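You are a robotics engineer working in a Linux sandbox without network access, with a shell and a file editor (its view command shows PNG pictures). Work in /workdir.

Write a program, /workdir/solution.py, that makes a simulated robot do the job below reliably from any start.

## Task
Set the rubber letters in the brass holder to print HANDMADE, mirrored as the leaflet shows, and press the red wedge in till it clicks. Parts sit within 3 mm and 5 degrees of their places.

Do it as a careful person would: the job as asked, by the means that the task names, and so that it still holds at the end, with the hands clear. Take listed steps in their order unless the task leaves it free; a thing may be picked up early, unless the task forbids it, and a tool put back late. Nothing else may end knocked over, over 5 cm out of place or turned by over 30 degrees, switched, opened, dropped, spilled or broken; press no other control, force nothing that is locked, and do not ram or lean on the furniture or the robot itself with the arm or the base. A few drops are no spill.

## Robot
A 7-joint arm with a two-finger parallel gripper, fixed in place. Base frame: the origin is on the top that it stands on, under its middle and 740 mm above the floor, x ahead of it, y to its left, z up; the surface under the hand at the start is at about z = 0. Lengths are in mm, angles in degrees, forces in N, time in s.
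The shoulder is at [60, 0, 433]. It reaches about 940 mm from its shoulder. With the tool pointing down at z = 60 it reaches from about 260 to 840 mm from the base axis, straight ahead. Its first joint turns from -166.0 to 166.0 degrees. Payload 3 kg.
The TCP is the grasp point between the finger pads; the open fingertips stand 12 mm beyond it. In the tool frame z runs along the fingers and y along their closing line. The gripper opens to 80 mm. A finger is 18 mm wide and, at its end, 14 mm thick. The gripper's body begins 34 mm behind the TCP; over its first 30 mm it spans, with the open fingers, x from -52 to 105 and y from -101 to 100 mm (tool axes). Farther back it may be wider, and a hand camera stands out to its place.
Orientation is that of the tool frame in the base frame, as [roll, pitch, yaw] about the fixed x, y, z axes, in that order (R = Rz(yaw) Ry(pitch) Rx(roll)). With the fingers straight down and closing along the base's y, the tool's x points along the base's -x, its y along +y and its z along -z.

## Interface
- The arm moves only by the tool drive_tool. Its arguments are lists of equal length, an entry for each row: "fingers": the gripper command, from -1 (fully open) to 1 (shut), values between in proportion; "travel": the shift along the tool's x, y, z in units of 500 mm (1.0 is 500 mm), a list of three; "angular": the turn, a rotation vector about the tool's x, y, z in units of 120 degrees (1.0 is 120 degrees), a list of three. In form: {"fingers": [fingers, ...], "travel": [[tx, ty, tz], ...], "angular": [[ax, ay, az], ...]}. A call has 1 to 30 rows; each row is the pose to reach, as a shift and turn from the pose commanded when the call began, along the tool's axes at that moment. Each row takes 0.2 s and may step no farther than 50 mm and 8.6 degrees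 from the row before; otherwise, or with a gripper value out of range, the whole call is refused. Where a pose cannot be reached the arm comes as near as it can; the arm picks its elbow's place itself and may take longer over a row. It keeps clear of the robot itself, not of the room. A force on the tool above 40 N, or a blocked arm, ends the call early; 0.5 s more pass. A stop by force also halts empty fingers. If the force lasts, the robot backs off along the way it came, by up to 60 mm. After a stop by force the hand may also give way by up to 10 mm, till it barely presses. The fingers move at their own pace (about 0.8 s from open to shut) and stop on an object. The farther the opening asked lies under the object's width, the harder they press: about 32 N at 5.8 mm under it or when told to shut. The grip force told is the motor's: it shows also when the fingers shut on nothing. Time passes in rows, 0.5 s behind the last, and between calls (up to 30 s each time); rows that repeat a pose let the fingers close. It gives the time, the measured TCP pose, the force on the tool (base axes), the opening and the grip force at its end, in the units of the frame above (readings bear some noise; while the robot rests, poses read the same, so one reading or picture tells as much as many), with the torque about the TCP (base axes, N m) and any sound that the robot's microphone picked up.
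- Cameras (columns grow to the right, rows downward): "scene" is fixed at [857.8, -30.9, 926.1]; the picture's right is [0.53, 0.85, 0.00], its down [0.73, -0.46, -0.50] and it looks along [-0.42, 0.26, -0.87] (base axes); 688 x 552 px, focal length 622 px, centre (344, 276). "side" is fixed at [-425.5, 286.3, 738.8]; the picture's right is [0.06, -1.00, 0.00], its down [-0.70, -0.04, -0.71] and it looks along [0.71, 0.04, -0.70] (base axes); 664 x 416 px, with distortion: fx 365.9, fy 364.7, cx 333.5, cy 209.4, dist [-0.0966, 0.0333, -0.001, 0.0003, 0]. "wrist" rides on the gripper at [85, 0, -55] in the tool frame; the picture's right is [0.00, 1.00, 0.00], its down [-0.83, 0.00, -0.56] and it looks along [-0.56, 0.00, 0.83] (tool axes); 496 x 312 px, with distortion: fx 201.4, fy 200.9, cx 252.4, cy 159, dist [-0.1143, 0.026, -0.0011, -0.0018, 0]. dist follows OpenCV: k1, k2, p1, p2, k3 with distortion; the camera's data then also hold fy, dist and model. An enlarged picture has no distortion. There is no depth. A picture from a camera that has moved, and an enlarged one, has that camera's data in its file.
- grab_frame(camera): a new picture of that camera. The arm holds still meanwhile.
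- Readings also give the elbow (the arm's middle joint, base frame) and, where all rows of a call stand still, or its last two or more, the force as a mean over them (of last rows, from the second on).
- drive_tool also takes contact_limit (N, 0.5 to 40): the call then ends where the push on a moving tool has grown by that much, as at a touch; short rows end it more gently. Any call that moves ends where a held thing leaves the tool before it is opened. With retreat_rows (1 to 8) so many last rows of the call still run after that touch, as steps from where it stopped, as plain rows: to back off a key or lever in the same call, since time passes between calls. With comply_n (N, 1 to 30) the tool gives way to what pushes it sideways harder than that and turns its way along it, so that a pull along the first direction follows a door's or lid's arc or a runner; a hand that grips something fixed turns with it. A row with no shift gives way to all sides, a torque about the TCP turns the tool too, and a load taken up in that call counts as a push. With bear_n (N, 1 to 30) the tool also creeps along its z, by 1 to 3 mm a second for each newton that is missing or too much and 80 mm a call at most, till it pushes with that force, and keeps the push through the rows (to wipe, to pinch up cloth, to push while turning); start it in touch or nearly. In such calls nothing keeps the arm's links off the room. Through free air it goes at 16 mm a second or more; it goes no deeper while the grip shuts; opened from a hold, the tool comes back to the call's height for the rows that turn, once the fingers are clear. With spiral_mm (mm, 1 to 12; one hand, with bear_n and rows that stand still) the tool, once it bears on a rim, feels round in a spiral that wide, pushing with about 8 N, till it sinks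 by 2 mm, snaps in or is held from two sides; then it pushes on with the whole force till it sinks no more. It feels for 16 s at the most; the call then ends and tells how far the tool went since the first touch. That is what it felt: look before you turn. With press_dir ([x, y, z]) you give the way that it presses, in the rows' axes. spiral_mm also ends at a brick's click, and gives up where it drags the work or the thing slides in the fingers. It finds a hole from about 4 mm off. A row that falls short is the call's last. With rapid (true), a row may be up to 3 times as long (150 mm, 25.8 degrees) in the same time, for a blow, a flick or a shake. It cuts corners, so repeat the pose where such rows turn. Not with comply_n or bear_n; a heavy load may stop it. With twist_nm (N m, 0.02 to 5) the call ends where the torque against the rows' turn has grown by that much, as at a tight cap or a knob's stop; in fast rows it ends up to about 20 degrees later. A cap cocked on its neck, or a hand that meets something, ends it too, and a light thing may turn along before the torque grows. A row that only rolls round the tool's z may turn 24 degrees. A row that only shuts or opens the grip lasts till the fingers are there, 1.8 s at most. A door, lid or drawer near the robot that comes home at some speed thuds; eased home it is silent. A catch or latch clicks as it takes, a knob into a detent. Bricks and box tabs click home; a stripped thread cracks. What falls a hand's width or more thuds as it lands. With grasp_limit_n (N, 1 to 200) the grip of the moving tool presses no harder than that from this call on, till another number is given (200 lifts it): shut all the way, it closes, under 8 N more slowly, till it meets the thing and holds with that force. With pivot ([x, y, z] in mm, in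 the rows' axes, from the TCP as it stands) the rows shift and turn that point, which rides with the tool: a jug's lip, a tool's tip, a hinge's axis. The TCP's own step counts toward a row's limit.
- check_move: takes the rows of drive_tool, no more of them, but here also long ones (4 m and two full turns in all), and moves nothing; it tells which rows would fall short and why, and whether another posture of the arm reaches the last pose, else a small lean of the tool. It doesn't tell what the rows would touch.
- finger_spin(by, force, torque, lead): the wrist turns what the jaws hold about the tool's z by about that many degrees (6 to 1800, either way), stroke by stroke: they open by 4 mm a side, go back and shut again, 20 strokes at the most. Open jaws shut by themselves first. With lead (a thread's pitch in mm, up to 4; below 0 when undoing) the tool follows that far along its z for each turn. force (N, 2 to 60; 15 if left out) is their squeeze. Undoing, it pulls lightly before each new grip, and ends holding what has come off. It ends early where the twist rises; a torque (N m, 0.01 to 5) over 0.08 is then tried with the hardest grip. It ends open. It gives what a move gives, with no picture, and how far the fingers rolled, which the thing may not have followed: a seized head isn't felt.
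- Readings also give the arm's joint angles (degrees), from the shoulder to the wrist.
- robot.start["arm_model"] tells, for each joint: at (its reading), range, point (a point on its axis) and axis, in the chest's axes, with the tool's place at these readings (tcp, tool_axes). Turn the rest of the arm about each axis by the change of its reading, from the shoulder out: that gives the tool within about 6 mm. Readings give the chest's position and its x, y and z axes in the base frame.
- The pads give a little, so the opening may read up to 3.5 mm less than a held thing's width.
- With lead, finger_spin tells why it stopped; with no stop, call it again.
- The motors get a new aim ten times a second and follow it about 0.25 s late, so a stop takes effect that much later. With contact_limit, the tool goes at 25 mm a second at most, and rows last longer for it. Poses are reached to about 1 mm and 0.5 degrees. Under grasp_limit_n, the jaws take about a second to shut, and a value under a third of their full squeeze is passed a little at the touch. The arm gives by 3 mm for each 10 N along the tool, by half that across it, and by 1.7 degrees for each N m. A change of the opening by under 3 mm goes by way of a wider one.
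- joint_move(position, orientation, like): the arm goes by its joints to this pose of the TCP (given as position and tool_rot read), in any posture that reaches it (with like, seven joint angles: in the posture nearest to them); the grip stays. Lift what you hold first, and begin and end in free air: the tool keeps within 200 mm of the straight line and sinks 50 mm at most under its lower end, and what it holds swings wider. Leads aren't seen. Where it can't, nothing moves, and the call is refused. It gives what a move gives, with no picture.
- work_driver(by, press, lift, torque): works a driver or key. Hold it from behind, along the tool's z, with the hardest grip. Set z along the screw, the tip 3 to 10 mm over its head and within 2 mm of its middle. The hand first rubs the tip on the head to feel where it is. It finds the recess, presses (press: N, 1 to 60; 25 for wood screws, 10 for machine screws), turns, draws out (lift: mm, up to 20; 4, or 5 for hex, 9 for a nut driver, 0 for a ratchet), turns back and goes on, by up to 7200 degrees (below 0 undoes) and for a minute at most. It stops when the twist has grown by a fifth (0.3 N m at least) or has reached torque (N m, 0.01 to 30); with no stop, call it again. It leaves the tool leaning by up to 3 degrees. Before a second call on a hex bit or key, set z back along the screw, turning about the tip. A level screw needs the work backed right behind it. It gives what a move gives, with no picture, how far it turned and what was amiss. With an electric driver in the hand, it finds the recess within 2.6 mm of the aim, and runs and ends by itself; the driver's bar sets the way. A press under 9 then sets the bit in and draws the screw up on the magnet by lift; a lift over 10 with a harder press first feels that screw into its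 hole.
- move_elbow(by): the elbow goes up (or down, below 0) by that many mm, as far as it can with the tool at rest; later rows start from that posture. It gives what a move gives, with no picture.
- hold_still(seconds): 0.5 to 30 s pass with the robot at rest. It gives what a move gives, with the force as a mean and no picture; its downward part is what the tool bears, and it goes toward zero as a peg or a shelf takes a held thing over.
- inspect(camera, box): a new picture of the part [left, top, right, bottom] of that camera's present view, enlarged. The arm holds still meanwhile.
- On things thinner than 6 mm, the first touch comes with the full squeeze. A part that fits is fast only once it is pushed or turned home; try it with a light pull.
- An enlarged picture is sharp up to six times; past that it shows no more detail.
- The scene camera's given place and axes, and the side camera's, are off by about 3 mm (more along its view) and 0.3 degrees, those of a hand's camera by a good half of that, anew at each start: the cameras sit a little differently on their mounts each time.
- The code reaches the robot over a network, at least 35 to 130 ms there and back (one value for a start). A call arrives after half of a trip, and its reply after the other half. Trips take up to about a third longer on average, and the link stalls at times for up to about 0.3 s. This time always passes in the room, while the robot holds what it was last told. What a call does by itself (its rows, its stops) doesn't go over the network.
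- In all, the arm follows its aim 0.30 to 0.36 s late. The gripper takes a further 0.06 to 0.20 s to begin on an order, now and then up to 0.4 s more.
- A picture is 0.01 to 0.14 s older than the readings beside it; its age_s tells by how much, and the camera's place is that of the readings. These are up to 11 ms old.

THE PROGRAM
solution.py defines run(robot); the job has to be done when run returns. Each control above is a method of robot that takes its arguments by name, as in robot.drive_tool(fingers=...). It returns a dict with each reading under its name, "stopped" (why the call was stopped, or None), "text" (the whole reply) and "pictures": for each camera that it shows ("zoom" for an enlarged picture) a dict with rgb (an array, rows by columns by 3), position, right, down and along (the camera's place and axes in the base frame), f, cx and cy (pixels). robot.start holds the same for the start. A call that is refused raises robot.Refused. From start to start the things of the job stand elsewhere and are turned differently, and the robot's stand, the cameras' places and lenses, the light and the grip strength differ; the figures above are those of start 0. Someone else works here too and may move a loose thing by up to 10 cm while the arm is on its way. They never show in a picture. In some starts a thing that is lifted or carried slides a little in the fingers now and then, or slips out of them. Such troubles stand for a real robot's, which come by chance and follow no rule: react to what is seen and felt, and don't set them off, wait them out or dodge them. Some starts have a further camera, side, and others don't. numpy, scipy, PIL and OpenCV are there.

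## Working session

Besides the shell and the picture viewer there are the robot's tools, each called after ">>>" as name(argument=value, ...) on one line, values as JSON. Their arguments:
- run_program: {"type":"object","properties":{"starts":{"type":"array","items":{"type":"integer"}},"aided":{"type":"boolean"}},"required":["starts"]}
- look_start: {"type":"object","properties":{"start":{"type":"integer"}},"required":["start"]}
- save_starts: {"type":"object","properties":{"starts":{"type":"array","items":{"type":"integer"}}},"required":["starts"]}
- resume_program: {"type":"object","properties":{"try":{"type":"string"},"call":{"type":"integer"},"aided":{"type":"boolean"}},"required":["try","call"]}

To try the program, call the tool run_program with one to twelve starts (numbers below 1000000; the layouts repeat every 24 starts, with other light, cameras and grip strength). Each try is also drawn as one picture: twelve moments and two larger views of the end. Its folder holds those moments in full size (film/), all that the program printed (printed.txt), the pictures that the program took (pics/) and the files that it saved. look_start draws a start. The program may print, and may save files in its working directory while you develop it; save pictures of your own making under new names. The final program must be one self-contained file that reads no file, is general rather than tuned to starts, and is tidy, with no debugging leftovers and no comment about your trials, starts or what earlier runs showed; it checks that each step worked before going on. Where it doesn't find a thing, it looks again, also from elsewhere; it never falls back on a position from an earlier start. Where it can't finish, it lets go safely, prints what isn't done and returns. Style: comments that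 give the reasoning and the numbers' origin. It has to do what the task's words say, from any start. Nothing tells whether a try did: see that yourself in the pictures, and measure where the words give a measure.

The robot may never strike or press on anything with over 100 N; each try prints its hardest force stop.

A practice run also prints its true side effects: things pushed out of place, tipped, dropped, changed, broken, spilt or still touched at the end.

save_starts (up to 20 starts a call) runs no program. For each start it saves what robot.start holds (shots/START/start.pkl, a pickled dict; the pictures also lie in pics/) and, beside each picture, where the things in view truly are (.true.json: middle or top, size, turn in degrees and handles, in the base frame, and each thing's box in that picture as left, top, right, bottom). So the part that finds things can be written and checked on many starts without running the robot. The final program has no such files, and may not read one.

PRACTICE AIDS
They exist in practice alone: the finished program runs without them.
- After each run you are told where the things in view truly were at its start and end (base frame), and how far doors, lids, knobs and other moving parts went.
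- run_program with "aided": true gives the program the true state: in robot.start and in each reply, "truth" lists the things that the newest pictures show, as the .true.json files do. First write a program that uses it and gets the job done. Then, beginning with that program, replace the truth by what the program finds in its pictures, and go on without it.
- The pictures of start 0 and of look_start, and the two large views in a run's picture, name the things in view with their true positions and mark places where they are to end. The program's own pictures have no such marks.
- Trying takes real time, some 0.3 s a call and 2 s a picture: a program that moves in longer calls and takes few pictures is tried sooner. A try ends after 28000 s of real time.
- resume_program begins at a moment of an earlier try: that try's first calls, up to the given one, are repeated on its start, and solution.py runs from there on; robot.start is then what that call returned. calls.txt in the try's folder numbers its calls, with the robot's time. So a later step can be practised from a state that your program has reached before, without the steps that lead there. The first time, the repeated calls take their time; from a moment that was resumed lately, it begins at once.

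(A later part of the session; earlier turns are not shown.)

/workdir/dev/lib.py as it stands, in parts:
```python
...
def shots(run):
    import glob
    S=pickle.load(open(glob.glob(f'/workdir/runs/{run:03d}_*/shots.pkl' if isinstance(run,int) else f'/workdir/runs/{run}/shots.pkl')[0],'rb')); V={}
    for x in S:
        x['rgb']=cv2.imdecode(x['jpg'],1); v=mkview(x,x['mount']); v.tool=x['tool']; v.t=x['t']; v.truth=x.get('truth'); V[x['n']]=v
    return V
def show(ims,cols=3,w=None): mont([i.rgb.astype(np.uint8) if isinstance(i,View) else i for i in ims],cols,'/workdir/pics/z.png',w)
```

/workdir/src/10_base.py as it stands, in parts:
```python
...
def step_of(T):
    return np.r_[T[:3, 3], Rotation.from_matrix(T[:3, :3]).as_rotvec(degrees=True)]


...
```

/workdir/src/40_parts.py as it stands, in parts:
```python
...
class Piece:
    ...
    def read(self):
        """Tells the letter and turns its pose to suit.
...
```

```bash
cd /workdir && sed -n 1,110p src/40_parts.py; cat dev/trace.py
```

```text
# ---------------------------------------------------------------------------------------------
# The parts, as measured in enlarged pictures, and how they are found and read
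# ---------------------------------------------------------------------------------------------

def rectangle(half_x, half_y, z):
    return np.array([(-half_x, -half_y, z), (half_x, -half_y, z), (half_x, half_y, z), (-half_x, half_y, z)])


def seam(half_x, half_y, z):
    """A line round a block, as an outline on each of its sides."""
    ring = rectangle(half_x, half_y, z)
    return [(ring[[k, (k + 1) % 4]], normal)
            for k, normal in enumerate([(0, -1, 0), (1, 0, 0), (0, 1, 0), (-1, 0, 0)])]


# The holder's origin is under its middle and its x points to the red mark. A piece's origin is its
# middle, and in its place its axes are the holder's: a letter has its rubber at +z and its label
# at -y, the wedge has its tip at -z and its slope at +x.
MARK = rectangle(4, 6, 25.1) + (91.7, 0, 0)
HOLDER = Shape([corners((-100.3, -22, 1), (100.3, 22, 8)), corners((-97, -18.9, 8), (97, 18.9, 25))],
               [(MARK, UP)], pitch=3)
HOLDER_BOXES = [box(np.eye(4), low, high) for low, high in [
    ((-100, -22, 0), (100, 22, 8.5)), ((-97, -19, 8), (97, -10.4, 25)), ((-97, 10.4, 8), (97, 19, 25)),
    ((-97, -19, 8), (-88.5, 19, 25)), ((88, -19, 8), (97, 19, 25))]]
LETTER = Shape([np.vstack([corners((-10, -10, -17), (10, 10, 14)), rectangle(9, 9, -18)]),
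                corners((-9.6, -9.6, 14), (9.6, 9.6, 16.5))], seam(10, 10, 14))
WEDGE = Shape([np.vstack([corners((-7.5, -9.9, 3), (7.5, 9.9, 22)), rectangle(4.15, 9.9, -22) - (3.35, 0, 0)])],
              seam(7.5, 9.9, 3))

# The leaflet's steps, from the holder's plain end: HANDMADE reads mirrored from above. The channel's
# floor is 9 mm up, it begins 88.5 mm from the middle, and the letters are 20 mm wide.
STEPS = [(name, shift(-78.5 + 20 * k, 0, 27)) for k, name in enumerate("EDAMDNAH")]
STEPS.append(("wedge", shift(79.5, 0, 31)))

# The faces that a piece can rest on, each with the turn after which it looks the same.
RESTS = {LETTER: [(np.eye(4), 90), (turn("y", 90), 360), (turn("y", 180), 90)],
         WEDGE: [(turn(axis, angle), 360) for axis, angle in
                 [("y", 0), ("y", -90), ("y", 75), ("y", 180), ("x", 90), ("x", -90)]]}

# The middle lines of the letters' strokes as they show on the rubber, mirrored. O, R, S and T are
# the spare letters in the boards.
GLYPHS = {
    "A": [[(-5, -7.5), (0, 7.5), (5, -7.5)], [(-3, -2.4), (3, -2.4)]],
    "D": [[(7, 5.8), (0, 5.8), (-2.6, 5), (-4.3, 3), (-4.9, 0), (-4.3, -3), (-2.6, -5), (0, -5.8), (7, -5.8)],
          [(4.8, -8), (4.8, 8)]],
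    "E": [[(-8, 5.8), (8, 5.8)], [(-8, -5.8), (8, -5.8)], [(-4.4, 0.3), (4.3, 0.3)], [(4.6, -8), (4.6, 8)]],
    "H": [[(-4.8, -8), (-4.8, 8)], [(4.8, -8), (4.8, 8)], [(-4.7, 0.3), (4.7, 0.3)]],
    "M": [[(-5.3, -8), (-5.3, 7), (-3.8, 7), (0, -5), (3.8, 7), (5.3, 7), (5.3, -8)]],
    "N": [[(-4.8, 8), (-4.8, -7), (-4, -7), (4, 7), (4.8, 7), (4.8, -8)]],
    "O": [[(0, 6), (2.6, 5.2), (4.3, 3.1), (4.9, 0), (4.3, -3.1), (2.6, -5.2), (0, -6), (-2.6, -5.2),
           (-4.3, -3.1), (-4.9, 0), (-4.3, 3.1), (-2.6, 5.2), (0, 6)]],
    "R": [[(7, 5.8), (-2.2, 5.8), (-4.2, 3.7), (-4.2, 1.5), (-2.2, -0.5), (4.3, -0.5)], [(-1.5, -1), (-5.3, -7.5)],
          [(4.7, -8), (4.7, 8)]],
    "S": [[(-4.2, 4.5), (-2.8, 5.5), (0, 5.9), (3, 5.2), (4.4, 3), (2.8, 1), (-2.8, -1), (-4.6, -3.3),
           (-3, -5.5), (0, -5.9), (3, -5.5), (4.8, -4.5)]],
    "T": [[(-8, 5.8), (8, 5.8)], [(0, 5.7), (0, -8)]]}
# The rubber's face, and the label, which is 0.62 times as large and not mirrored.
TYPE_FACE = shift(z=16.9)
LABEL_FACE = shift(0, -10, 6.5) @ turn("x", 90) @ np.diag([-0.62, 0.62, 1, 1])
# The turns that leave a letter's outline the same: the last four swap head and foot.
BLOCK_TURNS = [flip @ turn("z", roll) for flip in (np.eye(4), shift(z=-1.5) @ turn("x", 180))
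               for roll in range(0, 360, 90)]


def ink_of(brightness):
    """Strokes, on cells of 0.5 mm, freed of the shading."""
    return blur(brightness, 7) - blur(brightness, 1)


def glyph_ink(strokes):
    """A glyph on cells of 0.5 mm. It is 13.4 x 14.6 mm; its strokes are 3.7 mm wide and 2.9 mm high."""
    paper = np.ones((185, 185), np.float32)
    cv2.polylines(paper, [(np.array(line) * 10 + 92).round().astype(np.int32) for line in strokes], False, 0, 28)
    paper = np.pad(cv2.erode(paper, np.ones((1, 9)))[19:166, 25:160], ((19, 19), (25, 25)), constant_values=1)
    return ink_of(cv2.resize(paper, (37, 37), interpolation=cv2.INTER_AREA))[2:-2, 2:-2]


GLYPH_INKS = [glyph_ink(strokes) for strokes in GLYPHS.values()]


def face_votes(looks, face):
    """How much a face speaks for each glyph: from -0.4 if it is bare to 0.6, and 0 if it is unseen."""
    votes, weights = np.zeros(len(GLYPHS)), 0.0
    for view, T in looks:
        plane = T @ face
        sight = view.eye - plane[:3, 3]
        slant, spots = sight @ plane[:3, 2] / length(sight), apply(plane, rectangle(7, 7, 0.5))
        if slant > 0.3 and view.shows(spots).all() and not hidden(view.screens, view.eye, spots).any():
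            sharp = blur(np.log(view.rgb[..., 0] + 12), 0.15 * view.scale(plane[:3, 3]))
            ink = ink_of(view.flatten(sharp, plane @ shift(-9, -9), 0.5, (37, 37)))
            # Wood grain and noise are far fainter than print, and must not count as much.
            clear = np.clip(ink[4:-4, 4:-4].std() / 0.06, 0, 1)
            scores = [cv2.matchTemplate(ink, glyph, cv2.TM_CCOEFF_NORMED).max() for glyph in GLYPH_INKS]
            weight = (slant * 200 / max(length(sight), 200)) ** 2
            votes += weight * (clear * np.array(scores) - 0.4)
            weights += weight
    return votes / max(weights, 0.08)


def redness(view, points):
    """Red over green at these points: 0.25 on wood and brass, 0.6 and more on red."""
    return tints(sample(blur(view.rgb, 1), view.project(points)[None]))[0, :, 1]


def in_view(view, shape, T):
    """The share of a shape that a view shows."""
    spots = apply(T, shape.vertices * 0.7)
    return (view.shows(spots) & ~hidden(view.screens, view.eye, spots)).mean()


# ---- development tracing (not part of the final program)
import functools,time,traceback,pickle
np.set_printoptions(precision=1,suppress=True,linewidth=220)
DEPTH=[0]; ARM=[None]; SHOTS=[]; TRUTH={}; LOG=open('log.txt','w'); NPIC=[0]
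def say(*a):
    print('%6.1f'%ARM[0].reply['time_s'] if ARM[0] else '','  '*DEPTH[0],*a,file=LOG,flush=True)
def brief(x):
    if isinstance(x,Piece): return '<%s%s %s up%s n%d %s>'%(x.name,'' if x.oriented else '?',x.centre.round(1),(x.pose[2,:3].round(1)+0).tolist(),len(x.looks),' '.join('%.2f'%m for m in getattr(x,'margins',[])))
    if isinstance(x,Grip): return 'Grip(w%.0f %s %s %s J%s)'%(x.width,step_of(inverse(x.held)),'K' if x.askew else '',np.array(x.way.shifts).round().tolist(),x.way.joints.round())
    if isinstance(x,Place): return 'Place(%s %s)'%(step_of(x.pose),x.in_slot)
    if isinstance(x,np.ndarray): return str(step_of(x)) if x.shape==(4,4) else str(x)
    if isinstance(x,View): return 'view'
    if isinstance(x,(tuple,list)): return '('+', '.join(map(brief,x))+')'
    if callable(x) or isinstance(x,Way): return '.'
    if isinstance(x,float): return '%.2f'%x
    return str(x)[:60]
def traced(owner,name,enter=True,after=None,show=True):
    f=getattr(owner,name) if owner else globals()[name]
    @functools.wraps(f)
    def g(*a,**k):
        args=brief(a[1:] if owner else a) if show else ''
        if enter: say(name,args)
        DEPTH[0]+=1
        try: r=f(*a,**k)
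        finally: DEPTH[0]-=1
        extra=after(a,r) if after else ''
        if not enter or r is not None or extra: say(name,'' if enter else args,'->',brief(r),extra)
        return r
    if owner: setattr(owner,name,g)
    else: globals()[name]=g
for n in 'survey take bring insert set_down press_wedge drag_holder confirm advance see_hold'.split(): traced(Job,n)
for n in 'study calibrate find_holder search search_holder take_stock clear_doubt check_row seated'.split(): traced(Bench,n)
traced(Bench,'see',False,lambda a,r:'#%d '%NPIC[0]+brief(a[1])+terr(a[1]),False)
traced(Bench,'examine',False,lambda a,r:'#%d '%NPIC[0]+' '.join(brief(p)+terr(p) for p in a[0].loose if length(p.centre-a[1])<35 and p.looks and p.looks[-1][0].number==NPIC[0]))
traced(Bench,'track_holder',False,lambda a,r:brief(a[0].holder)+herr(a[0].holder),False)
traced(Bench,'spot_holder',False,lambda a,r:brief(a[0].holder))
traced(Bench,'look',False,lambda a,r:'loose %s doubts %s'%(''.join((p.name or '?')[0] for p in a[0].loose),brief(a[0].doubts)),False)
for n in 'grip place holder_drag'.split(): traced(Planner,n,False,show=False)
traced(None,'locate_leaflet',False,show=False); traced(None,'square_to_wall',False,show=False)
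def terr(p):
    ts=[t for t in TRUTH.values() if 'board' not in t['name']]
    if not ts: return ''
    t=min(ts,key=lambda t:length(np.array(t['centre'])-p.centre)); return ' truth %s err %s'%(t['name'][-5:],p.centre-t['centre'])
def herr(H):
    t=[t for t in TRUTH.values() if 'holder' in t['name']]
    return ' err %s %.1f'%((H[:3,3]-t[0]['centre'])[:2],(heading(H[:3,0])-t[0]['yaw']+180)%360-180) if t else ''
_call=Arm.call
def call(self,control,**k):
    ARM[0]=self; before=self.reply; ok=_call(self,control,**k); r=self.reply
    if r is before: say('REFUSED',control.__name__,str(k)[:200])
    elif r['stopped'] or 'heard' in r['text']: say('STOP',r['stopped'],r['position'],r['force'],r['opening'],[l for l in r['text'].splitlines() if l.startswith('heard')])
    elif length(r['force'])>3: say('force',r['position'],r['force'])
    if self.room is not None and r is not before:
        g=self.room.arm_gap(self.joints[None])[0]
        if g<4 or abs(self.joints[2])>42 and abs(self.joints[1])>15: say('ARM gap %.0f'%g,control.__name__,self.joints.round(),r['position'])
    return ok
Arm.call=call
_travel=Arm.travel
def travel(self,end):
    ok=_travel(self,end)
    if not ok: say('TRAVEL FAILED',end,self.joints)
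    elif np.abs(self.joints-end).max()>8: say('POSTURE DIFFERS',end,self.joints)
    return ok
Arm.travel=travel
_view=Arm.view
def view(self,picture):
    v=_view(self,picture); NPIC[0]+=1; v.number=NPIC[0]
    if NPIC[0]>330: raise RuntimeError('picture cap')
    SHOTS.append(dict(n=NPIC[0],t=self.reply['time_s'],jpg=cv2.imencode('.png',v.rgb.astype(np.uint8))[1],K=v.K,told=v.told,mount=self.mount,screens=v.screens,tool=self.tool,truth=list(TRUTH.values()))); return v
Arm.view=view
_fit=fit
def fit(views,shape,T,spread,*a,**k):
    r=_fit(views,shape,T,spread,*a,**k)
    import sys
    who=sys._getframe(1).f_code.co_name
    if who in('seated','calibrate') or who=='fit_holder' and len(k['reaches'])>3 or who=='refit' and tuple(sys._getframe(1).f_locals['step'])==(0,0,0):
        say('   fit',who,'#%s'%[getattr(v,'number',0) for v in views],step_of(inverse(T)@r[0]),'%.2f'%r[1],brief(r[2:]))
    return r
_run=run
def run(robot):
    for name in ('grab_frame','inspect'):
        def wrap(f):
            def g(**k):
                r=f(**k); tr=r.get('truth')
                if tr:
                    TRUTH.clear()
                    for t in (tr if isinstance(tr,list) else tr['things']): TRUTH[(t['name'],tuple(t['centre']))]=t
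                return r
            return g
        try: setattr(robot,name,wrap(getattr(robot,name)))
        except Exception as e: print(e)
    t0=time.time()
    try: _run(robot)
    except Exception: print(traceback.format_exc()[-1500:]); say(traceback.format_exc())
    print('pictures',NPIC[0],'real %.0f cpu %.0f'%(time.time()-t0,time.process_time()),'drops',ARM[0] and ARM[0].drops)
    pickle.dump(SHOTS,open('shots.pkl','wb'))
```

```bash
cd /workdir && cat src/50_arm.py
```

```text
# ---------------------------------------------------------------------------------------------
# The arm, the hand and what they must keep clear of
# ---------------------------------------------------------------------------------------------

# The robot's own stand, measured in rectified pictures: the raised plate, its foot, the post on it
# with its head, and the arm's first links.
PLATE = box(np.eye(4), (-218, -133, 74), (149, 218, 101))
STAND = [PLATE, box(np.eye(4), (-90, -95, 0), (120, 95, 75)),
         box(shift(-165, 165), (-26, -26, 100), (26, 26, 880)),
         box(shift(-165, 165), (-80, -80, 880), (80, 80, 1100)),
         box(np.eye(4), (-95, -95, 100), (135, 95, 480))]

# The hand in the tool frame. Its body is 34 mm behind the TCP and widens towards the wrist; the
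# camera is a 26 mm cube on a stalk, and a black box sits opposite. The sizes are the robot's data,
# refined by pictures and by touching the bench with the hand tilted.
CAMERA = shift(85, 0, -55) @ turn("y", -34.3) @ turn("z", 90)
HAND = np.vstack([skin((-22, -102, -60), (22, 102, -34), 15), skin((-33, -105, -150), (33, 105, -70), 22),
                  skin((-52, -21, -90), (-22, 21, -43), 15),
                  apply(CAMERA, skin((-13, -13, -26), (13, 13, 0), 13)),
                  np.linspace((35, 0, -100), (90, 0, -66), 5)])
# A finger, from the middle of its pad: the tip, and the link that slants out to the hand.
FINGERTIP = 12
FINGER = [((-9, 0, -8), (9, 14, FINGERTIP)), ((-11, 3, -40), (11, 27, -14))]


def finger_points(opening):
    one = np.vstack([skin(*FINGER[0], 5), skin(*FINGER[1], 12)]) + (0, opening / 2, 0)
    return np.vstack([one, one * (1, -1, 1)])


def hand_boxes(opening):
    """What of the hand is in the camera's view."""
    sides = [turn("z", angle) @ shift(y=opening / 2) for angle in (0, 180)]
    parts = FINGER + [((-10, 2, -16), (10, 18, -6))]
    return [box(side, *part) for side in sides for part in parts] + [box(np.eye(4), (-23, -102, -60), (23, 102, -34))]


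def riding(tools, points):
    """Points of the tool frame, for each of several tool poses."""
    tools = tools.astype(np.float32)
    return (tools[:, :3, :3] @ np.float32(points.T) + tools[:, :3, 3:]).transpose(0, 2, 1)


def least_gap(spots, obstacles, cap=60.0):
    """For each set of points, their least distance from the obstacles, up to a cap."""
    low, high = spots.min(1), spots.max(1)
    gaps = np.full(len(spots), cap)
    for middle, half in obstacles:
        # Bounding boxes, in the obstacle's axes, pass over the sets that cannot be any nearer.
        over = np.abs(apply(inverse(middle), (low + high) / 2)) - (high - low) / 2 @ np.abs(middle[:3, :3]) - half
        near = length(np.maximum(over, 0)) <= np.maximum(gaps, 0)
        if near.any():
            gaps[near] = np.minimum(gaps[near], gap_to((middle, half), spots[near]).min(1))
    return gaps


def tool_down(yaw, tilt=0.0):
    """The tool's turn with its camera towards yaw; a tilt above 0 lifts the camera."""
    return turn("z", yaw) @ turn("x", 180) @ turn("y", tilt)


class Kinematics:
    """The arm's model from robot.start, for many postures at once."""

    def __init__(self, start):
        model, chest = start["arm_model"], np.array(start["chest position"], float)
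        self.zero = np.array(model["at"], float)
        self.points = np.array(model["point"], float) + chest
        self.axes = np.array(model["axis"], float)
        self.axes /= length(self.axes)[:, None]
        self.tool = pose(np.array(model["tcp"]) + chest, np.array(model["tool_axes"], float).T)
        # 6 degrees of each range are kept for corrections; the elbow stays well short of stretched.
        self.low, self.high = (np.array(model["range"], float) + (6, -6)).T
        self.low[3] = 38

    def forward(self, joints):
        """Tool poses, and each joint's point and axis."""
        joints = np.atleast_2d(joints)
        chain = np.tile(np.eye(4), (len(joints), 1, 1))
        link, points, axes = chain.copy(), [], []
        for point, axis, angle in zip(self.points, self.axes, (joints - self.zero).T):
            points.append(chain[:, :3, :3] @ point + chain[:, :3, 3])
            axes.append(chain[:, :3, :3] @ axis)
            link[:, :3, :3] = Rotation.from_rotvec(np.outer(angle, axis), degrees=True).as_matrix()
            link[:, :3, 3] = point - link[:, :3, :3] @ point
            chain = chain @ link
        return chain @ self.tool, np.stack(points, 1), np.stack(axes, 1)

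    def solve(self, goals, swivel, aside):
        """Postures for tool poses with the elbow and the wrist turned about that far aside."""
        bearing = heading((goals[:, :3, 3] - self.points[0]).T)
        seeds = np.tile([0.0, 30, swivel, 120, aside, 25, 0], (len(goals), 1))
        seeds[:, 0] = bearing - swivel
        seeds[:, 6] = (bearing - aside - heading(goals[:, :3, 1].T) + 90 + 225) % 360 - 225
        joints, reached = self.follow(goals, seeds, 30)
        return joints, reached & (np.abs(joints[:, 2]) < 58)  # beyond that the elbow hangs down

    def follow(self, goals, seeds, rounds=12):
        """Postures for tool poses near the given postures, and whether each was reached."""
        goals = np.reshape(goals, (-1, 4, 4))
        joints = seeds = np.broadcast_to(seeds, (len(goals), 7))
        for count in range(rounds):
            joints = np.clip(joints, self.low, self.high)
            tools, points, axes = self.forward(joints)
            # A lever of 300 mm makes shifts and turns (in radians) comparable.
            turns = goals[:, :3, :3] @ tools[:, :3, :3].transpose(0, 2, 1)
            error = np.hstack([(goals - tools)[:, :3, 3] / 300, Rotation.from_matrix(turns).as_rotvec()])
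            slope = np.concatenate([np.cross(axes, tools[:, None, :3, 3] - points) / 300, axes], 2)
            # The spare joint goes to keeping the elbow where it was and all joints off their ends.
            pull = np.clip(joints, self.low + 12, self.high - 12) - joints
            pull = np.radians(pull + (seeds - joints) * (0, 0, 0.2, 0, 0.02, 0, 0)) * (count < rounds - 12)
            for _ in range(2):
                solver = slope @ np.linalg.inv(slope.transpose(0, 2, 1) @ slope + 1e-3 * np.eye(6))
                step = pull + np.einsum("nij,nj->ni", solver, error - np.einsum("nij,ni->nj", slope, pull))
                slope[np.where(step < 0, joints <= self.low, joints >= self.high)] = 0
            joints = joints + np.degrees(step / np.maximum(1, np.abs(step).max(1, keepdims=True) / 0.3))
        return np.clip(joints, self.low, self.high), length(error) < 0.003

    def strain(self, joints):
        """A cost for postures with the elbow or the wrist turned aside, or a joint near its end."""
        to_end = np.minimum(joints - self.low, self.high - joints)
        return np.abs(joints) @ (0, 0, 0.3, 0, 0.08, 0, 0) + np.maximum(10 - to_end, 0).sum(-1)

    def balls(self, joints):
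        """Balls that cover the wrist, the forearm and the elbow: their middles and radii."""
        tools, points, axes = self.forward(joints)
        wrist, forearm, sideways = points[:, 5], -axes[:, 4], axes[:, 5]
        balls = [(tools[:, :3, 3] - back * tools[:, :3, 2], 52) for back in (150, 200, 245)]
        # The forearm runs along its joint's axis, and comes to the wrist from one side.
        balls += [(wrist + up * forearm + side * sideways, radius) for up, side, radius in
                  ((0, -10, 62), (0, 65, 65), (120, 70, 52), (220, 0, 63), (280, 0, 63), (335, 0, 63))]
        balls += [(points[:, 3] + side * axes[:, 3], 70) for side in (-50, 50)]
        middles, radii = zip(*balls)
        return np.stack(middles, 1), np.array(radii)


# How far the elbow and the wrist are turned aside. The elbow is up if it can be, and swings away
# from the post if it must. Close to the base only a wrist turned aside reaches down, and next to the
# wall only an elbow swung far out passes under the shelf.
POSTURES = [(0, 0), (30, 0), (-30, 0), (0, 70), (0, -70), (70, -110), (-70, 110)]


class Room:
    """The stand, the leaflet, the walls and the shelf. The frame is the leaflet's, square to the walls."""

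    def __init__(self, kinematics, leaflet, frame):
        self.kinematics, self.frame = kinematics, frame
        self.sheet = box(leaflet @ turn("x", SHEET_SLOPE), (-SHEET_WIDTH / 2 - 3, -5, -STAND_DEPTH),
                         (SHEET_WIDTH / 2 + 3, SHEET_HEIGHT + 3, 6))
        # The bench ends at walls 200 mm behind the leaflet's edge and 750 mm to its right. A shelf on
        # brackets, 590 mm up, comes as far forward as that edge. All are given 20 to 40 mm to spare.
        self.screens = STAND + [self.sheet]
        self.walls = [self.sheet, box(frame, (-2000, 180, 0), (2000, 600, 2000)),
                      box(frame, (710, -2000, 0), (1200, 600, 2000)),
                      box(frame, (-2000, -28, 570), (2000, 600, 900)),
                      box(frame, (-2000, 40, 490), (2000, 600, 600))]

    def on_bench(self, points, border=0):
        local = apply(inverse(self.frame), points)
        return ((np.abs(local[..., 0]) < 700 - border) & (local[..., 1] > -560 + border)
                & (local[..., 1] < 170 - border))

    def arm_gap(self, joints):
        middles, radii = self.kinematics.balls(joints)
        gaps = [gap_to(obstacle, middles) for obstacle in self.walls + STAND[:-1]] + [middles[..., 2]]
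        column = gap_to(STAND[-1], middles[:, :5]) - radii[:5]  # the wrist against the first links
        return np.minimum((np.min(gaps, 0) - radii).min(1), column.min(1))

    def solve(self, goals, kinds=POSTURES):
        """Postures for tool poses, and whether each was reached with the arm in the clear."""
        goals = np.reshape(goals, (-1, 4, 4))
        joints, good = np.zeros((len(goals), 7)), np.zeros(len(goals), bool)
        for swivel, aside in kinds:
            rest = ~good
            if rest.any():
                joints[rest], good[rest] = self.kinematics.solve(goals[rest], swivel, aside)
                good[rest] &= self.arm_gap(joints[rest]) > 10
        return joints, good

    def postures(self, goal):
        """Each kind of posture that reaches a tool pose."""
        found = (self.solve(goal, [kind]) for kind in POSTURES)
        return (joints[0] for joints, good in found if good[0])

    def free_gap(self, joints, body):
        """The room that postures leave on all sides, with all loose things counted 55 mm high."""
        tools = self.kinematics.forward(joints)[0]
        floor = box(np.eye(4), (-3000, -3000, -500), (3000, 3000, 55))
        spots = riding(tools, np.vstack([HAND, body]))
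        return np.minimum(least_gap(spots, self.walls + STAND + [floor]), self.arm_gap(joints))


EMPTY = 8  # fingers that shut farther than this hold nothing; the wedge's tip is the thinnest thing


class Stuck(Exception):
    """A step cannot be done."""


class Arm:
    """The robot's controls, in terms of poses."""

    def __init__(self, robot):
        self.robot, self.kinematics = robot, Kinematics(robot.start)
        self.room = None
        self.reply, self.opening_asked = robot.start, 80.0
        self.load = None  # the box of what is held, in the tool frame
        self.drops = []  # the places where it slipped out
        self.mount, self.sounds = np.eye(4), []
        self.lens = View(robot.start["pictures"]["wrist"])

    @property
    def tool(self):
        angles = Rotation.from_euler("xyz", self.reply["tool_rot"], degrees=True)
        return pose(self.reply["position"], angles.as_matrix())

    @property
    def joints(self):
        return np.array(self.reply["joint angles"], float)

    def call(self, control, **arguments):
        """Works a control and keeps its readings; false if it was refused or stopped."""
        try:
            self.reply = control(**arguments)
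        except self.robot.Refused:
            return False
        self.sounds += [line for line in self.reply["text"].splitlines() if line.startswith("heard")]
        if self.load is not None and self.reply["opening"] < EMPTY:
            self.load = None
            self.drops.append(self.tool[:3, 3])
        return not self.reply["stopped"]

    def drive(self, steps, **options):
        """One call of drive_tool; each row is a shift and a rotation vector in the tool's axes."""
        steps = np.atleast_2d(steps).astype(float)
        return self.call(self.robot.drive_tool, fingers=[float(1 - self.opening_asked / 40)] * len(steps),
                         travel=(steps[:, :3] / 500).tolist(), angular=(steps[:, 3:] / 120).tolist(), **options)

    def move(self, goal, row=25.0, **options):
        """A straight move in rows of that length; false if it was stopped on the way."""
        while True:
            step = step_of(inverse(self.tool) @ goal)
            rows = int(max(1, np.ceil(length(step[:3]) / row), np.ceil(length(step[3:]) / 6)))
            if not self.drive(np.outer(np.arange(1, min(rows, 30) + 1) / rows, step), **options):
                return False
            if rows <= 30:
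                return True

    def settle(self, goal, within=0.35):
        """Trims the pose. The joints have about 0.5 mm of play, so full corrections would overshoot."""
        for _ in range(5):
            step = step_of(inverse(self.tool) @ goal)
            if length(step[:2]) < within and abs(step[2]) < 2 * within and length(step[3:]) < 0.5:
                break
            self.drive(step * (0.6 if length(step[:3]) < 2 else 1.0))

    def grip(self, opening):
        self.opening_asked = float(np.clip(opening, 0, 80))
        self.drive(np.zeros(6))
        self.drive(np.zeros((2, 6)))
        return self.reply["opening"]

    def body(self):
        """Points on the fingers and on what they hold."""
        fingers = finger_points(self.reply["opening"])
        if self.load is None:
            return fingers
        return np.vstack([fingers, apply(self.load[0], skin(-self.load[1], self.load[1], 10))])

    def route(self, end):
        """Postures that lead to a posture through free air, or None."""
        begin, body = self.joints, self.body()
        ends = self.kinematics.forward([begin, end])[0][:, :3, 3]
        end_gaps = self.room.free_gap(np.array([begin, end]), body)

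        def free(a, b):
            line = np.linspace(a, b, int(np.abs(b - a).max() / 3) + 3)
            spots = self.kinematics.forward(line)[0][:, :3, 3]
            # What slips out over the plate or beyond the bench would be out of reach.
            beyond = (gap_to(PLATE, spots * (1, 1, 0) + 90 * UP) < 0) | ~self.room.on_bench(spots)
            if self.load is not None and beyond[1:].any():
                return False
            # An end of the way may itself be tight, as next to the plate; from there it has to open up.
            wanted = (end_gaps - 3 + 0.06 * length(spots[:, None] - ends)).min(1).clip(None, 20)
            return (self.room.free_gap(line, body) > wanted).all()

        if free(begin, end):
            return [end]
        # Detours: over each end, higher and at a middling distance from the shoulder.
        shoulder = self.kinematics.points[0] * (1, 1, 0)

        def over(joints):
            tool = self.kinematics.forward(joints)[0][0]
            out = (tool[:3, 3] - shoulder) * (1, 1, 0)
            goals = [pose(shoulder + out / length(out) * radius + (0, 0, z)) @ tool_down(heading(out) + 180)
                     for z in (160, 240, 320) for radius in (np.clip(length(out), 330, 620), 400, 320)]
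            upright, reached = self.room.solve(goals)
            upright = upright[reached]
            turned = upright.copy()
            turned[:, 6] = joints[6]
            lifted, reached = self.kinematics.follow([shift(z=z) @ tool for z in (50, 110, 200)], joints)
            return [joints] + [q for q in [*lifted[reached], *turned, *upright] if free(joints, q)]

        pairs = itertools.product(over(begin), over(end))
        for a, b in sorted(pairs, key=lambda p: length(p[0] - begin) + length(p[1] - p[0]) + length(end - p[1])):
            if free(a, b):
                return [q for q in (a, b) if q is not begin and q is not end] + [end]
        return None

    def swing(self, end):
        """Goes along the straight line in joint space to a posture; false if it was stopped."""
        before = self.reply
        tools = self.kinematics.forward(np.linspace(self.joints, end, 31))[0]
        angles = Rotation.from_matrix(tools[-1, :3, :3]).as_euler("xyz", degrees=True)
        done = self.call(self.robot.joint_move, position=tools[-1, :3, 3].tolist(),
                         orientation=angles.tolist(), like=end.tolist())
        if self.reply is not before:
            return done
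        # Close to the robot's stand joint_move is refused, while rows still go there.
        return (self.drive([step_of(inverse(self.tool) @ tool) for tool in tools[1:]], contact_limit=8)
                and apart(self.tool, tools[-1])[0] < 10)

    def travel(self, end):
        """Goes to a posture through free air; false if there is no way or the move was stopped."""
        way = self.route(end)
        for target in way or []:
            begin = self.joints
            # Short legs keep the arm on the line in joint space that was checked.
            legs = int(np.ceil(max(np.abs(target - begin)[:6].max() / 40, abs(target - begin)[6] / 120, 1)))
            if not all(map(self.swing, np.linspace(begin, target, legs + 1)[1:])):
                return False
        return way is not None

    def look_from(self, point, distance, elevations, azimuths=range(0, 360, 20)):
        """Takes the hand camera to the nearest free place that has the point in plain view."""
        goals, costs = [], []
        for azimuth, (rank, elevation), aside, farther in itertools.product(
                azimuths, enumerate(elevations), (0, -20), (1, 1.3)):
            eye = apply(turn("z", azimuth) @ turn("y", -elevation), (distance * farther, 0, 0)) + point
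            # With the tool straight down the camera looks down at 56 degrees.
            goals.append(pose(eye) @ tool_down(azimuth, elevation - 56 + aside) @ pose(-CAMERA[:3, 3]))
            costs.append(60 * rank + 200 * (farther - 1))
        goals = np.array(goals)
        joints, good = self.room.solve(goals)
        good &= self.room.free_gap(joints, self.body()) > 12
        good &= ~hidden(self.room.screens, (goals @ CAMERA)[:, :3, 3], np.asarray(point, float), 2)
        costs = np.array(costs) + length((joints - self.joints) * (1, 1, 1, 1, 1, 1, 0.5))
        order = np.argsort(costs)
        return any(self.travel(joints[i]) for i in order[good[order]][:4])

    def camera(self):
        """The hand camera as it stands now, for aiming."""
        riders = hand_boxes(self.reply["opening"]) + ([] if self.load is None else [self.load])
        self.lens.pose = self.tool @ CAMERA @ self.mount
        self.lens.screens = moved(self.tool, riders) + (self.room.screens if self.room else [])
        return self.lens

    def view(self, picture):
        view = View(picture, self.mount)
        view.screens = self.camera().screens
        return view

    def frame(self):
        return self.view(self.robot.grab_frame(camera="wrist")["pictures"]["wrist"])

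    def zoom(self, points, border):
        """An enlarged picture of these points, with that many mm round them; None if out of view."""
        lens, points = self.camera(), np.atleast_2d(points)
        if not lens.shows(points.mean(0), 4):
            return None
        rays = apply(inverse(lens.pose), points)
        pixels = cv2.projectPoints(rays, np.zeros(3), np.zeros(3), lens.K, lens.dist)[0][:, 0]
        half = (pixels.max(0) - pixels.min(0)) / 2 + border * lens.scale(points.mean(0))
        half = lens.size * np.clip((half / lens.size).max(), 1 / 12, 0.49)  # sharp up to six times
        middle = np.clip((pixels.max(0) + pixels.min(0)) / 2, half, lens.size - half)
        edges = [int(round(value)) for value in (*(middle - half), *(middle + half))]
        return self.view(self.robot.inspect(camera="wrist", box=edges)["pictures"]["zoom"])
```

```bash
cd /workdir && grep -n "set_down" runs/018_start12/log.txt | head -30 | cut -c1-250; ls runs/018_start12 runs/018_start12/film | head -40
```

```text
328: 670.1      set_down (<wedge [688.6 405.9   6.6] up[-1.0, 0.0, 0.3] n4 >, Grip(w20 [  -8.9   -0.1   15.5 -154.9    0.   -91.7]  [[-0.0, -0.0, 28.0], [-0.0, -0.0, 78.0]] J[ 52.  71. -26.  61.  12.  57. 107.]), Place([ 379.4  191.6   22.5   -5.9   
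348: 758.5      set_down (<wedge [358.8 187.1   6.5] up[-1.0, 0.0, 0.3] n5 >, Grip(w20 [ -6.2   0.2  17.2 155.3   0.   91. ]  [[0.0, -0.0, 28.0], [0.0, -0.0, 78.0]] J[ 81.  33. -30. 146. 142.   8. -97.]), Place([ 407.2  135.5   22.5   -5.9   -0.6 -16
368: 856.3      set_down (<wedge [387.  131.5   6.6] up[-1.0, 0.0, 0.3] n5 >, Grip(w20 [-10.5  -0.4  16.3 155.3   0.   91. ]  [[0.0, -1.0, 28.0], [0.0, -1.0, 78.0]] J[  61.   29.  -25.  147.  143.   10. -113.]), Place([ 407.1  107.5   22.5   -5.9   -
388: 939.0      set_down (<wedge [387.7 103.1   6.6] up[-1.0, 0.0, 0.3] n5 >, Grip(w20 [ -9.2  -0.2  17.  155.2   0.   91.2]  [[0.0, -1.0, 28.0], [0.0, -1.0, 78.0]] J[  56.   28.  -25.  149.  144.   12. -122.]), Place([ 407.1  107.5   22.5   -5.9   -
406:1012.7      set_down (<wedge [389.8 103.3   6.5] up[-1.0, 0.0, 0.3] n4 >, Grip(w20 [  -8.5    0.2   16.6 -155.2    0.   -91.2]  [[0.0, -1.0, 28.0], [0.0, -1.0, 78.0]] J[  55.   28.  -24.  148.  144.   11. -122.]), Place([ 407.1  107.5   22.5   -5
432:1096.5      set_down (<wedge [385.5 103.    6.6] up[-1.0, 0.0, 0.3] n4 >, Grip(w20 [  -7.7   -0.1   16.1 -155.3   -0.   -91. ]  [[0.0, -1.0, 28.0], [0.0, -1.0, 78.0]] J[  57.   28.  -25.  149.  144.   11. -121.]), Place([ 407.1  107.5   22.5   -5
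452:1191.3      set_down (<wedge [387.4 101.9   6.6] up[-1.0, 0.0, 0.3] n5 >, Grip(w20 [  -9.    -0.5   16.4 -154.5    0.   -92.3]  [[0.0, -1.0, 28.0], [0.0, -1.0, 78.0]] J[  54.   27.  -23.  149.  144.   11. -122.]), Place([ 407.1  107.5   22.5   -5
470:1264.3      set_down (<wedge [387.3 103.5   6.6] up[-1.0, 0.0, 0.3] n4 >, Grip(w20 [  -8.7    0.5   15.4 -155.2   -0.   -91.2]  [[0.0, -0.0, 28.0], [0.0, -0.0, 78.0]] J[  56.   28.  -25.  148.  144.   11. -122.]), Place([ 407.1  107.5   22.5   -5
490:1349.5      set_down (<wedge [386.1 101.6   6.6] up[-1.0, 0.0, 0.3] n5 >, Grip(w20 [  -9.9    0.2   17.5 -154.3    0.   -92.7]  [[-0.0, 0.0, 28.0], [-0.0, 0.0, 78.0]] J[  63.   30.  -29.  148.  144.   10. -116.]), Place([ 407.1  107.5   22.5   -5
510:1434.8      set_down (<wedge [388.8 103.6   6.6] up[-1.0, 0.0, 0.3] n5 >, Grip(w20 [ -7.6  -0.1  16.  155.3   0.   91. ]  [[0.0, -1.0, 28.0], [0.0, -1.0, 78.0]] J[  57.   28.  -25.  148.  144.   11. -119.]), Place([ 407.1  107.5   22.5   -5.9   -
528:1510.6      set_down (<wedge [390.7 103.9   6.5] up[-1.0, 0.0, 0.3] n4 >, Grip(w20 [ -8.2  -0.4  17.1 155.1   0.   91.4]  [[0.0, -0.0, 28.0], [0.0, -0.0, 78.0]] J[  57.   28.  -25.  148.  144.   11. -120.]), Place([ 407.1  107.5   22.5   -5.9   -
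546:1586.7      set_down (<wedge [387.  102.5   6.6] up[-1.0, 0.0, 0.3] n3 >, Grip(w20 [ -9.4   0.1  17.7 155.   -0.   91.6]  [[0.0, -1.0, 28.0], [0.0, -1.0, 78.0]] J[  56.   28.  -24.  148.  144.   11. -121.]), Place([ 407.1  107.5   22.5   -5.9   -
564:1661.9      set_down (<wedge [386.2 103.3   6.5] up[-1.0, 0.0, 0.3] n3 >, Grip(w20 [ -8.8   0.5  17.3 155.    0.   91.4]  [[0.0, -1.0, 28.0], [0.0, -1.0, 78.0]] J[  58.   28.  -26.  149.  144.   11. -119.]), Place([ 407.1  107.5   22.5   -5.9   -
584:1747.1      set_down (<wedge [387.2 103.9   6.6] up[-1.0, 0.0, 0.3] n5 >, Grip(w20 [  -9.9    0.3   16.7 -155.4    0.   -90.9]  [[0.0, -1.0, 28.0], [0.0, -1.0, 78.0]] J[  58.   28.  -26.  149.  144.   12. -119.]), Place([ 407.1  107.5   22.5   -5
604:1842.3      set_down (<wedge [387.9 102.4   6.6] up[-1.0, 0.0, 0.3] n5 >, Grip(w20 [  -9.2    0.3   16.8 -154.7    0.   -92. ]  [[0.0, -1.0, 28.0], [0.0, -1.0, 78.0]] J[  55.   28.  -24.  148.  144.   11. -121.]), Place([ 407.1  107.5   22.5   -5
630:1931.5      set_down (<wedge [388.  102.4   6.6] up[-1.0, 0.0, 0.3] n4 >, Grip(w20 [ -8.8  -0.1  18.3 155.   -0.   91.5]  [[0.0, -1.0, 28.0], [0.0, -1.0, 78.0]] J[  55.   28.  -24.  148.  144.   11. -122.]), Place([ 407.1  107.5   22.5   -5.9   -
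656:2018.7      set_down (<wedge [388.  103.8   6.6] up[-1.0, 0.0, 0.3] n4 >, Grip(w20 [ -8.    0.4  17.6 155.2  -0.   91.2]  [[0.0, -1.0, 28.0], [0.0, -1.0, 78.0]] J[  56.   28.  -25.  148.  144.   11. -121.]), Place([ 407.1  107.5   22.5   -5.9   -
runs/018_start12:
calls.txt
film
film.png
log.txt
pics
printed.txt
shots.pkl
solution.py

runs/018_start12/film:
00_0s.png
01_67s.png
02_125s.png
03_196s.png
04_305s.png
05_469s.png
06_718s.png
07_886s.png
08_1100s.png
09_1358s.png
10_1670s.png
11_2044s.png
```

```bash
cd /workdir && sed -n 318,356p runs/018_start12/log.txt | cut -c1-330; cat dev/lib.py; grep -n -E " (66[0-9]|67[0-9]|68[0-9])\.[0-9]" runs/018_start12/calls.txt | cut -c1-220 | head -40
```

```text
 638.2      look  -> view loose TSwOR doubts ()
 639.3      see  -> True #110 <wedge [688.5 405.9   6.6] up[-1.0, 0.0, 0.3] n3 > truth wedge err [-0.5 -0.1  0.6]
 646.4      see  -> True #111 <wedge [688.6 405.9   6.6] up[-1.0, 0.0, 0.3] n4 > truth wedge err [-0.4 -0.1  0.6]
 661.6    take  -> Grip(w20 [  -8.4   -0.    14.5 -156.     0.   -89.8]  [[-0.0, -0.0, 28.0], [-0.0, -0.0, 78.0]] J[ 52.  71. -26.  61.  12.  57. 107.]) 
 661.6    bring (<wedge [688.6 405.9   6.6] up[-1.0, 0.0, 0.3] n4 >, Grip(w20 [  -8.4   -0.    14.5 -156.     0.   -89.8]  [[-0.0, -0.0, 28.0], [-0.0, -0.0, 78.0]] J[ 52.  71. -26.  61.  12.  57. 107.]), [79.5  0.  31.   0.   0.   0. ])
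 661.6      place  -> Place([ 379.4  191.6   22.5   -5.9   -0.6 -167.9] False) 
 670.1      look  -> view loose TSOR doubts ()
 670.1      see_hold (<wedge [688.6 405.9   6.6] up[-1.0, 0.0, 0.3] n4 >, Grip(w20 [  -8.4   -0.    14.5 -156.     0.   -89.8]  [[-0.0, -0.0, 28.0], [-0.0, -0.0, 78.0]] J[ 52.  71. -26.  61.  12.  57. 107.]))
 670.1           fit refit #[113] [ 0.1  0.1 -1.2  0.1  1.4  0. ] 0.88 ()
 670.1      see_hold  -> Grip(w20 [  -8.9   -0.1   15.5 -154.9    0.   -91.7]  [[-0.0, -0.0, 28.0], [-0.0, -0.0, 78.0]] J[ 52.  71. -26.  61.  12.  57. 107.]) 
 670.1      set_down (<wedge [688.6 405.9   6.6] up[-1.0, 0.0, 0.3] n4 >, Grip(w20 [  -8.9   -0.1   15.5 -154.9    0.   -91.7]  [[-0.0, -0.0, 28.0], [-0.0, -0.0, 78.0]] J[ 52.  71. -26.  61.  12.  57. 107.]), Place([ 379.4  191.6   22.5   -5.9   -0.6 -167.9] False))
 678.4        STOP stopped in row 12: the force on the tool changed by as much as was asked; the commanded pose now lies on the row's line, as far along as the tool got [389.6, 193.7, 35.7] [0.1, 0.8, 0.0] 19.4 []
 685.4        see  -> True #114 <wedge? [372.2 192.   23.1] up[0.0, -0.1, 1.0] n1 > truth wedge err [13.2  5.  17.1]
 685.4  advance ()
 685.4    study (<wedge? [372.2 192.   23.1] up[0.0, -0.1, 1.0] n1 >)
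 697.3      see  -> True #115 <wedge? [359.7 187.3   6.5] up[-1.0, 0.0, 0.3] n1 > truth wedge err [0.7 0.3 0.5]
 702.4      see  -> True #116 <wedge? [359.9 187.4   6.5] up[-1.0, 0.0, 0.3] n2 > truth wedge err [0.9 0.4 0.5]
 707.5      see  -> True #117 <wedge [359.2 187.5   6.5] up[-1.0, 0.0, 0.3] n3 > truth wedge err [0.2 0.5 0.5]
 707.5    grip  -> Grip(w20 [ -6.5   0.   15.  155.9  -0.   90. ]  [[0.0, -0.0, 28.0], [0.0, -0.0, 78.0]] J[ 81.  33. -30. 146. 142.   8. -97.]) 
 707.5    take (<wedge [359.2 187.5   6.5] up[-1.0, 0.0, 0.3] n3 >, Grip(w20 [ -6.5   0.   15.  155.9  -0.   90. ]  [[0.0, -0.0, 28.0], [0.0, -0.0, 78.0]] J[ 81.  33. -30. 146. 142.   8. -97.]))
 724.8      look  -> view loose TSORw doubts ()
 726.0      see  -> True #119 <wedge [358.8 187.2   6.5] up[-1.0, 0.0, 0.3] n4 > truth wedge err [-0.2  0.2  0.5]
 732.2      see  -> True #120 <wedge [358.8 187.1   6.5] up[-1.0, 0.0, 0.3] n5 > truth wedge err [-0.2  0.1  0.5]
 747.6    take  -> Grip(w20 [ -6.    0.   15.6 155.9   0.   90. ]  [[0.0, -0.0, 28.0], [0.0, -0.0, 78.0]] J[ 81.  33. -30. 146. 142.   8. -97.]) 
 747.6    bring (<wedge [358.8 187.1   6.5] up[-1.0, 0.0, 0.3] n5 >, Grip(w20 [ -6.    0.   15.6 155.9   0.   90. ]  [[0.0, -0.0, 28.0], [0.0, -0.0, 78.0]] J[ 81.  33. -30. 146. 142.   8. -97.]), [79.5  0.  31.   0.   0.   0. ])
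 747.6      place  -> Place([ 407.2  135.5   22.5   -5.9   -0.6 -167.9] False) 
 758.5      look  -> view loose TSOR doubts ()
 758.5      see_hold (<wedge [358.8 187.1   6.5] up[-1.0, 0.0, 0.3] n5 >, Grip(w20 [ -6.    0.   15.6 155.9   0.   90. ]  [[0.0, -0.0, 28.0], [0.0, -0.0, 78.0]] J[ 81.  33. -30. 146. 142.   8. -97.]))
 758.5           fit refit #[122] [-0.  -0.2 -1.7 -0.1  0.7 -0. ] 0.90 ()
 758.5      see_hold  -> Grip(w20 [ -6.2   0.2  17.2 155.3   0.   91. ]  [[0.0, -0.0, 28.0], [0.0, -0.0, 78.0]] J[ 81.  33. -30. 146. 142.   8. -97.]) 
 758.5      set_down (<wedge [358.8 187.1   6.5] up[-1.0, 0.0, 0.3] n5 >, Grip(w20 [ -6.2   0.2  17.2 155.3   0.   91. ]  [[0.0, -0.0, 28.0], [0.0, -0.0, 78.0]] J[ 81.  33. -30. 146. 142.   8. -97.]), Place([ 407.2  135.5   22.5   -5.9   -0.6 -167.9] False))
 766.9        STOP stopped in row 12: the force on the tool changed by as much as was asked; the commanded pose now lies on the row's line, as far along as the tool got [414.5, 137.1, 37.5] [0.4, 0.1, 0.5] 19.3 []
 774.0        see  -> True #123 <wedge? [401.8 132.6  22.9] up[0.0, 0.1, 1.0] n1 > truth wedge err [14.8  0.6 16.9]
 774.0  advance ()
 774.0    study (<wedge? [401.8 132.6  22.9] up[0.0, 0.1, 1.0] n1 >)
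 786.7      see  -> True #124 <wedge? [388.3 131.5   6.7] up[-1.0, 0.0, 0.3] n1 > truth wedge err [ 1.3 -0.5  0.7]
 798.6      see  -> True #125 <wedge? [387.5 131.5   6.8] up[-1.0, 0.0, 0.3] n2 > truth wedge err [ 0.5 -0.5  0.8]
 804.9      see  -> True #126 <wedge [387.1 131.4   6.8] up[-1.0, 0.0, 0.3] n3 > truth wedge err [ 0.1 -0.6  0.8]
 804.9    grip  -> Grip(w20 [  -8.5    0.    15.  -155.9   -0.   -90. ]  [[0.0, -1.0, 28.0], [0.0, -1.0, 78.0]] J[  61.   29.  -25.  147.  143.   10. -113.]) 
import glob,sys,time
sys.path.insert(0,'/workdir/dev')
from u import *
for _f in sorted(glob.glob('/workdir/src/*.py')): exec(compile(open(_f).read(),_f,'exec'))
np.set_printoptions(precision=2,suppress=True,linewidth=200)
def mkview(x,mount=None):
    v=View.__new__(View); v.told=x['told']; v.pose=x['told'] if mount is None else x['told']@mount
    v.K=x['K']; v.dist=np.zeros(5); v.rgb=x['rgb'].astype(np.float32); v.size=np.array(x['rgb'].shape[1::-1]); v.screens=list(x.get('screens',[])); return v
def data(s): return pickle.load(open(f'/workdir/data/d{s}.pkl','rb'))
def tpose(th): return pose(th[1])@turn('z',th[2])
def overlay(v,shape,T,k=2,crop=None):
    im=cv2.resize(np.clip(v.rgb*1.2,0,255).astype(np.uint8),None,fx=k,fy=k,interpolation=cv2.INTER_CUBIC)
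    p,n=shape.edges(v,T); px=(v.project(apply(T,p))+0.5)*k-0.5
    for q in px: cv2.circle(im,(int(round(q[0])),int(round(q[1]))),1,(0,255,0),-1)
    if crop:
        c=px.mean(0).astype(int) if len(px) else np.array([200,200]); im=np.pad(im,((crop,crop),(crop,crop),(0,0)))[c[1]:c[1]+2*crop,c[0]:c[0]+2*crop]
    return im
def shots(run):
    import glob
    S=pickle.load(open(glob.glob(f'/workdir/runs/{run:03d}_*/shots.pkl' if isinstance(run,int) else f'/workdir/runs/{run}/shots.pkl')[0],'rb')); V={}
    for x in S:
        x['rgb']=cv2.imdecode(x['jpg'],1); v=mkview(x,x['mount']); v.tool=x['tool']; v.t=x['t']; v.truth=x.get('truth'); V[x['n']]=v
    return V
def show(ims,cols=3,w=None): mont([i.rgb.astype(np.uint8) if isinstance(i,View) else i for i in ims],cols,'/workdir/pics/z.png',w)
418:418 661.6 s drive_tool
419:419 664.6 s joint_move
420:420 666.7 s joint_move
421:421 668.8 s joint_move
422:422 670.1 s joint_move
423:423 670.1 s grab_frame
424:424 670.5 s inspect
425:425 671.4 s drive_tool
426:426 673.9 s drive_tool
427:427 675.4 s drive_tool
428:428 678.4 s drive_tool
429:429 680.0 s drive_tool
430:430 681.1 s drive_tool
431:431 683.0 s drive_tool
432:432 685.4 s drive_tool
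433:433 685.5 s inspect
```

```bash
cd /workdir && cat > /tmp/a.py <<'E'
exec(open('/workdir/dev/lib.py').read())
V=shots('018_start12')
ims=[]
for n in (112,113,114,121,122,123):
    v=V[n]; print(n,v.t,step_of(v.tool),[ (t['name'],t['centre'],{k:t[k] for k in t if k not in('name','centre','box')}) for t in v.truth if 'wedge' in t['name']])
    ims.append(cv2.resize(np.clip(v.rgb*1.2,0,255).astype(np.uint8),(620,390)))
show(ims,3)
E
OMP_NUM_THREADS=1 python3 /tmp/a.py
```

```text
112 670.1 [ 388.3   193.2   108.5    12.23 -115.6     7.5 ] [('red wedge', [379.0, 191.0, 95.0], {'size': [15.0, 20.0, 44.0], 'yaw': -168.0, 'tilt': 3, 'foot_top_z': [73.0, 117.0]})]
113 670.1 [ 388.3   193.2   108.5    12.23 -115.6     7.5 ] [('red wedge', [379.0, 191.0, 95.0], {'size': [15.0, 20.0, 44.0], 'yaw': -168.0, 'tilt': 3, 'foot_top_z': [72.0, 117.0]})]
114 685.4 [ 389.    194.4   107.6    11.99 -114.42    7.71] [('red wedge', [359.0, 187.0, 6.0], {'size': [15.0, 20.0, 44.0], 'yaw': -168.0, 'tilt': 76, 'foot_top_z': [-6.0, 19.0]})]
121 758.5 [ 414.    136.7   109.5    12.38 -115.68    7.52] [('red wedge', [407.0, 135.0, 94.0], {'size': [15.0, 20.0, 44.0], 'yaw': -168.0, 'tilt': 3, 'foot_top_z': [72.0, 117.0]})]
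122 758.5 [ 414.    136.7   109.5    12.38 -115.68    7.52] [('red wedge', [407.0, 135.0, 94.0], {'size': [15.0, 20.0, 44.0], 'yaw': -168.0, 'tilt': 3, 'foot_top_z': [72.0, 117.0]})]
123 774.0 [ 414.6   137.5   110.3    11.86 -114.92    7.2 ] [('red wedge', [387.0, 132.0, 6.0], {'size': [15.0, 20.0, 44.0], 'yaw': -168.0, 'tilt': 76, 'foot_top_z': [-6.0, 19.0]})]
```

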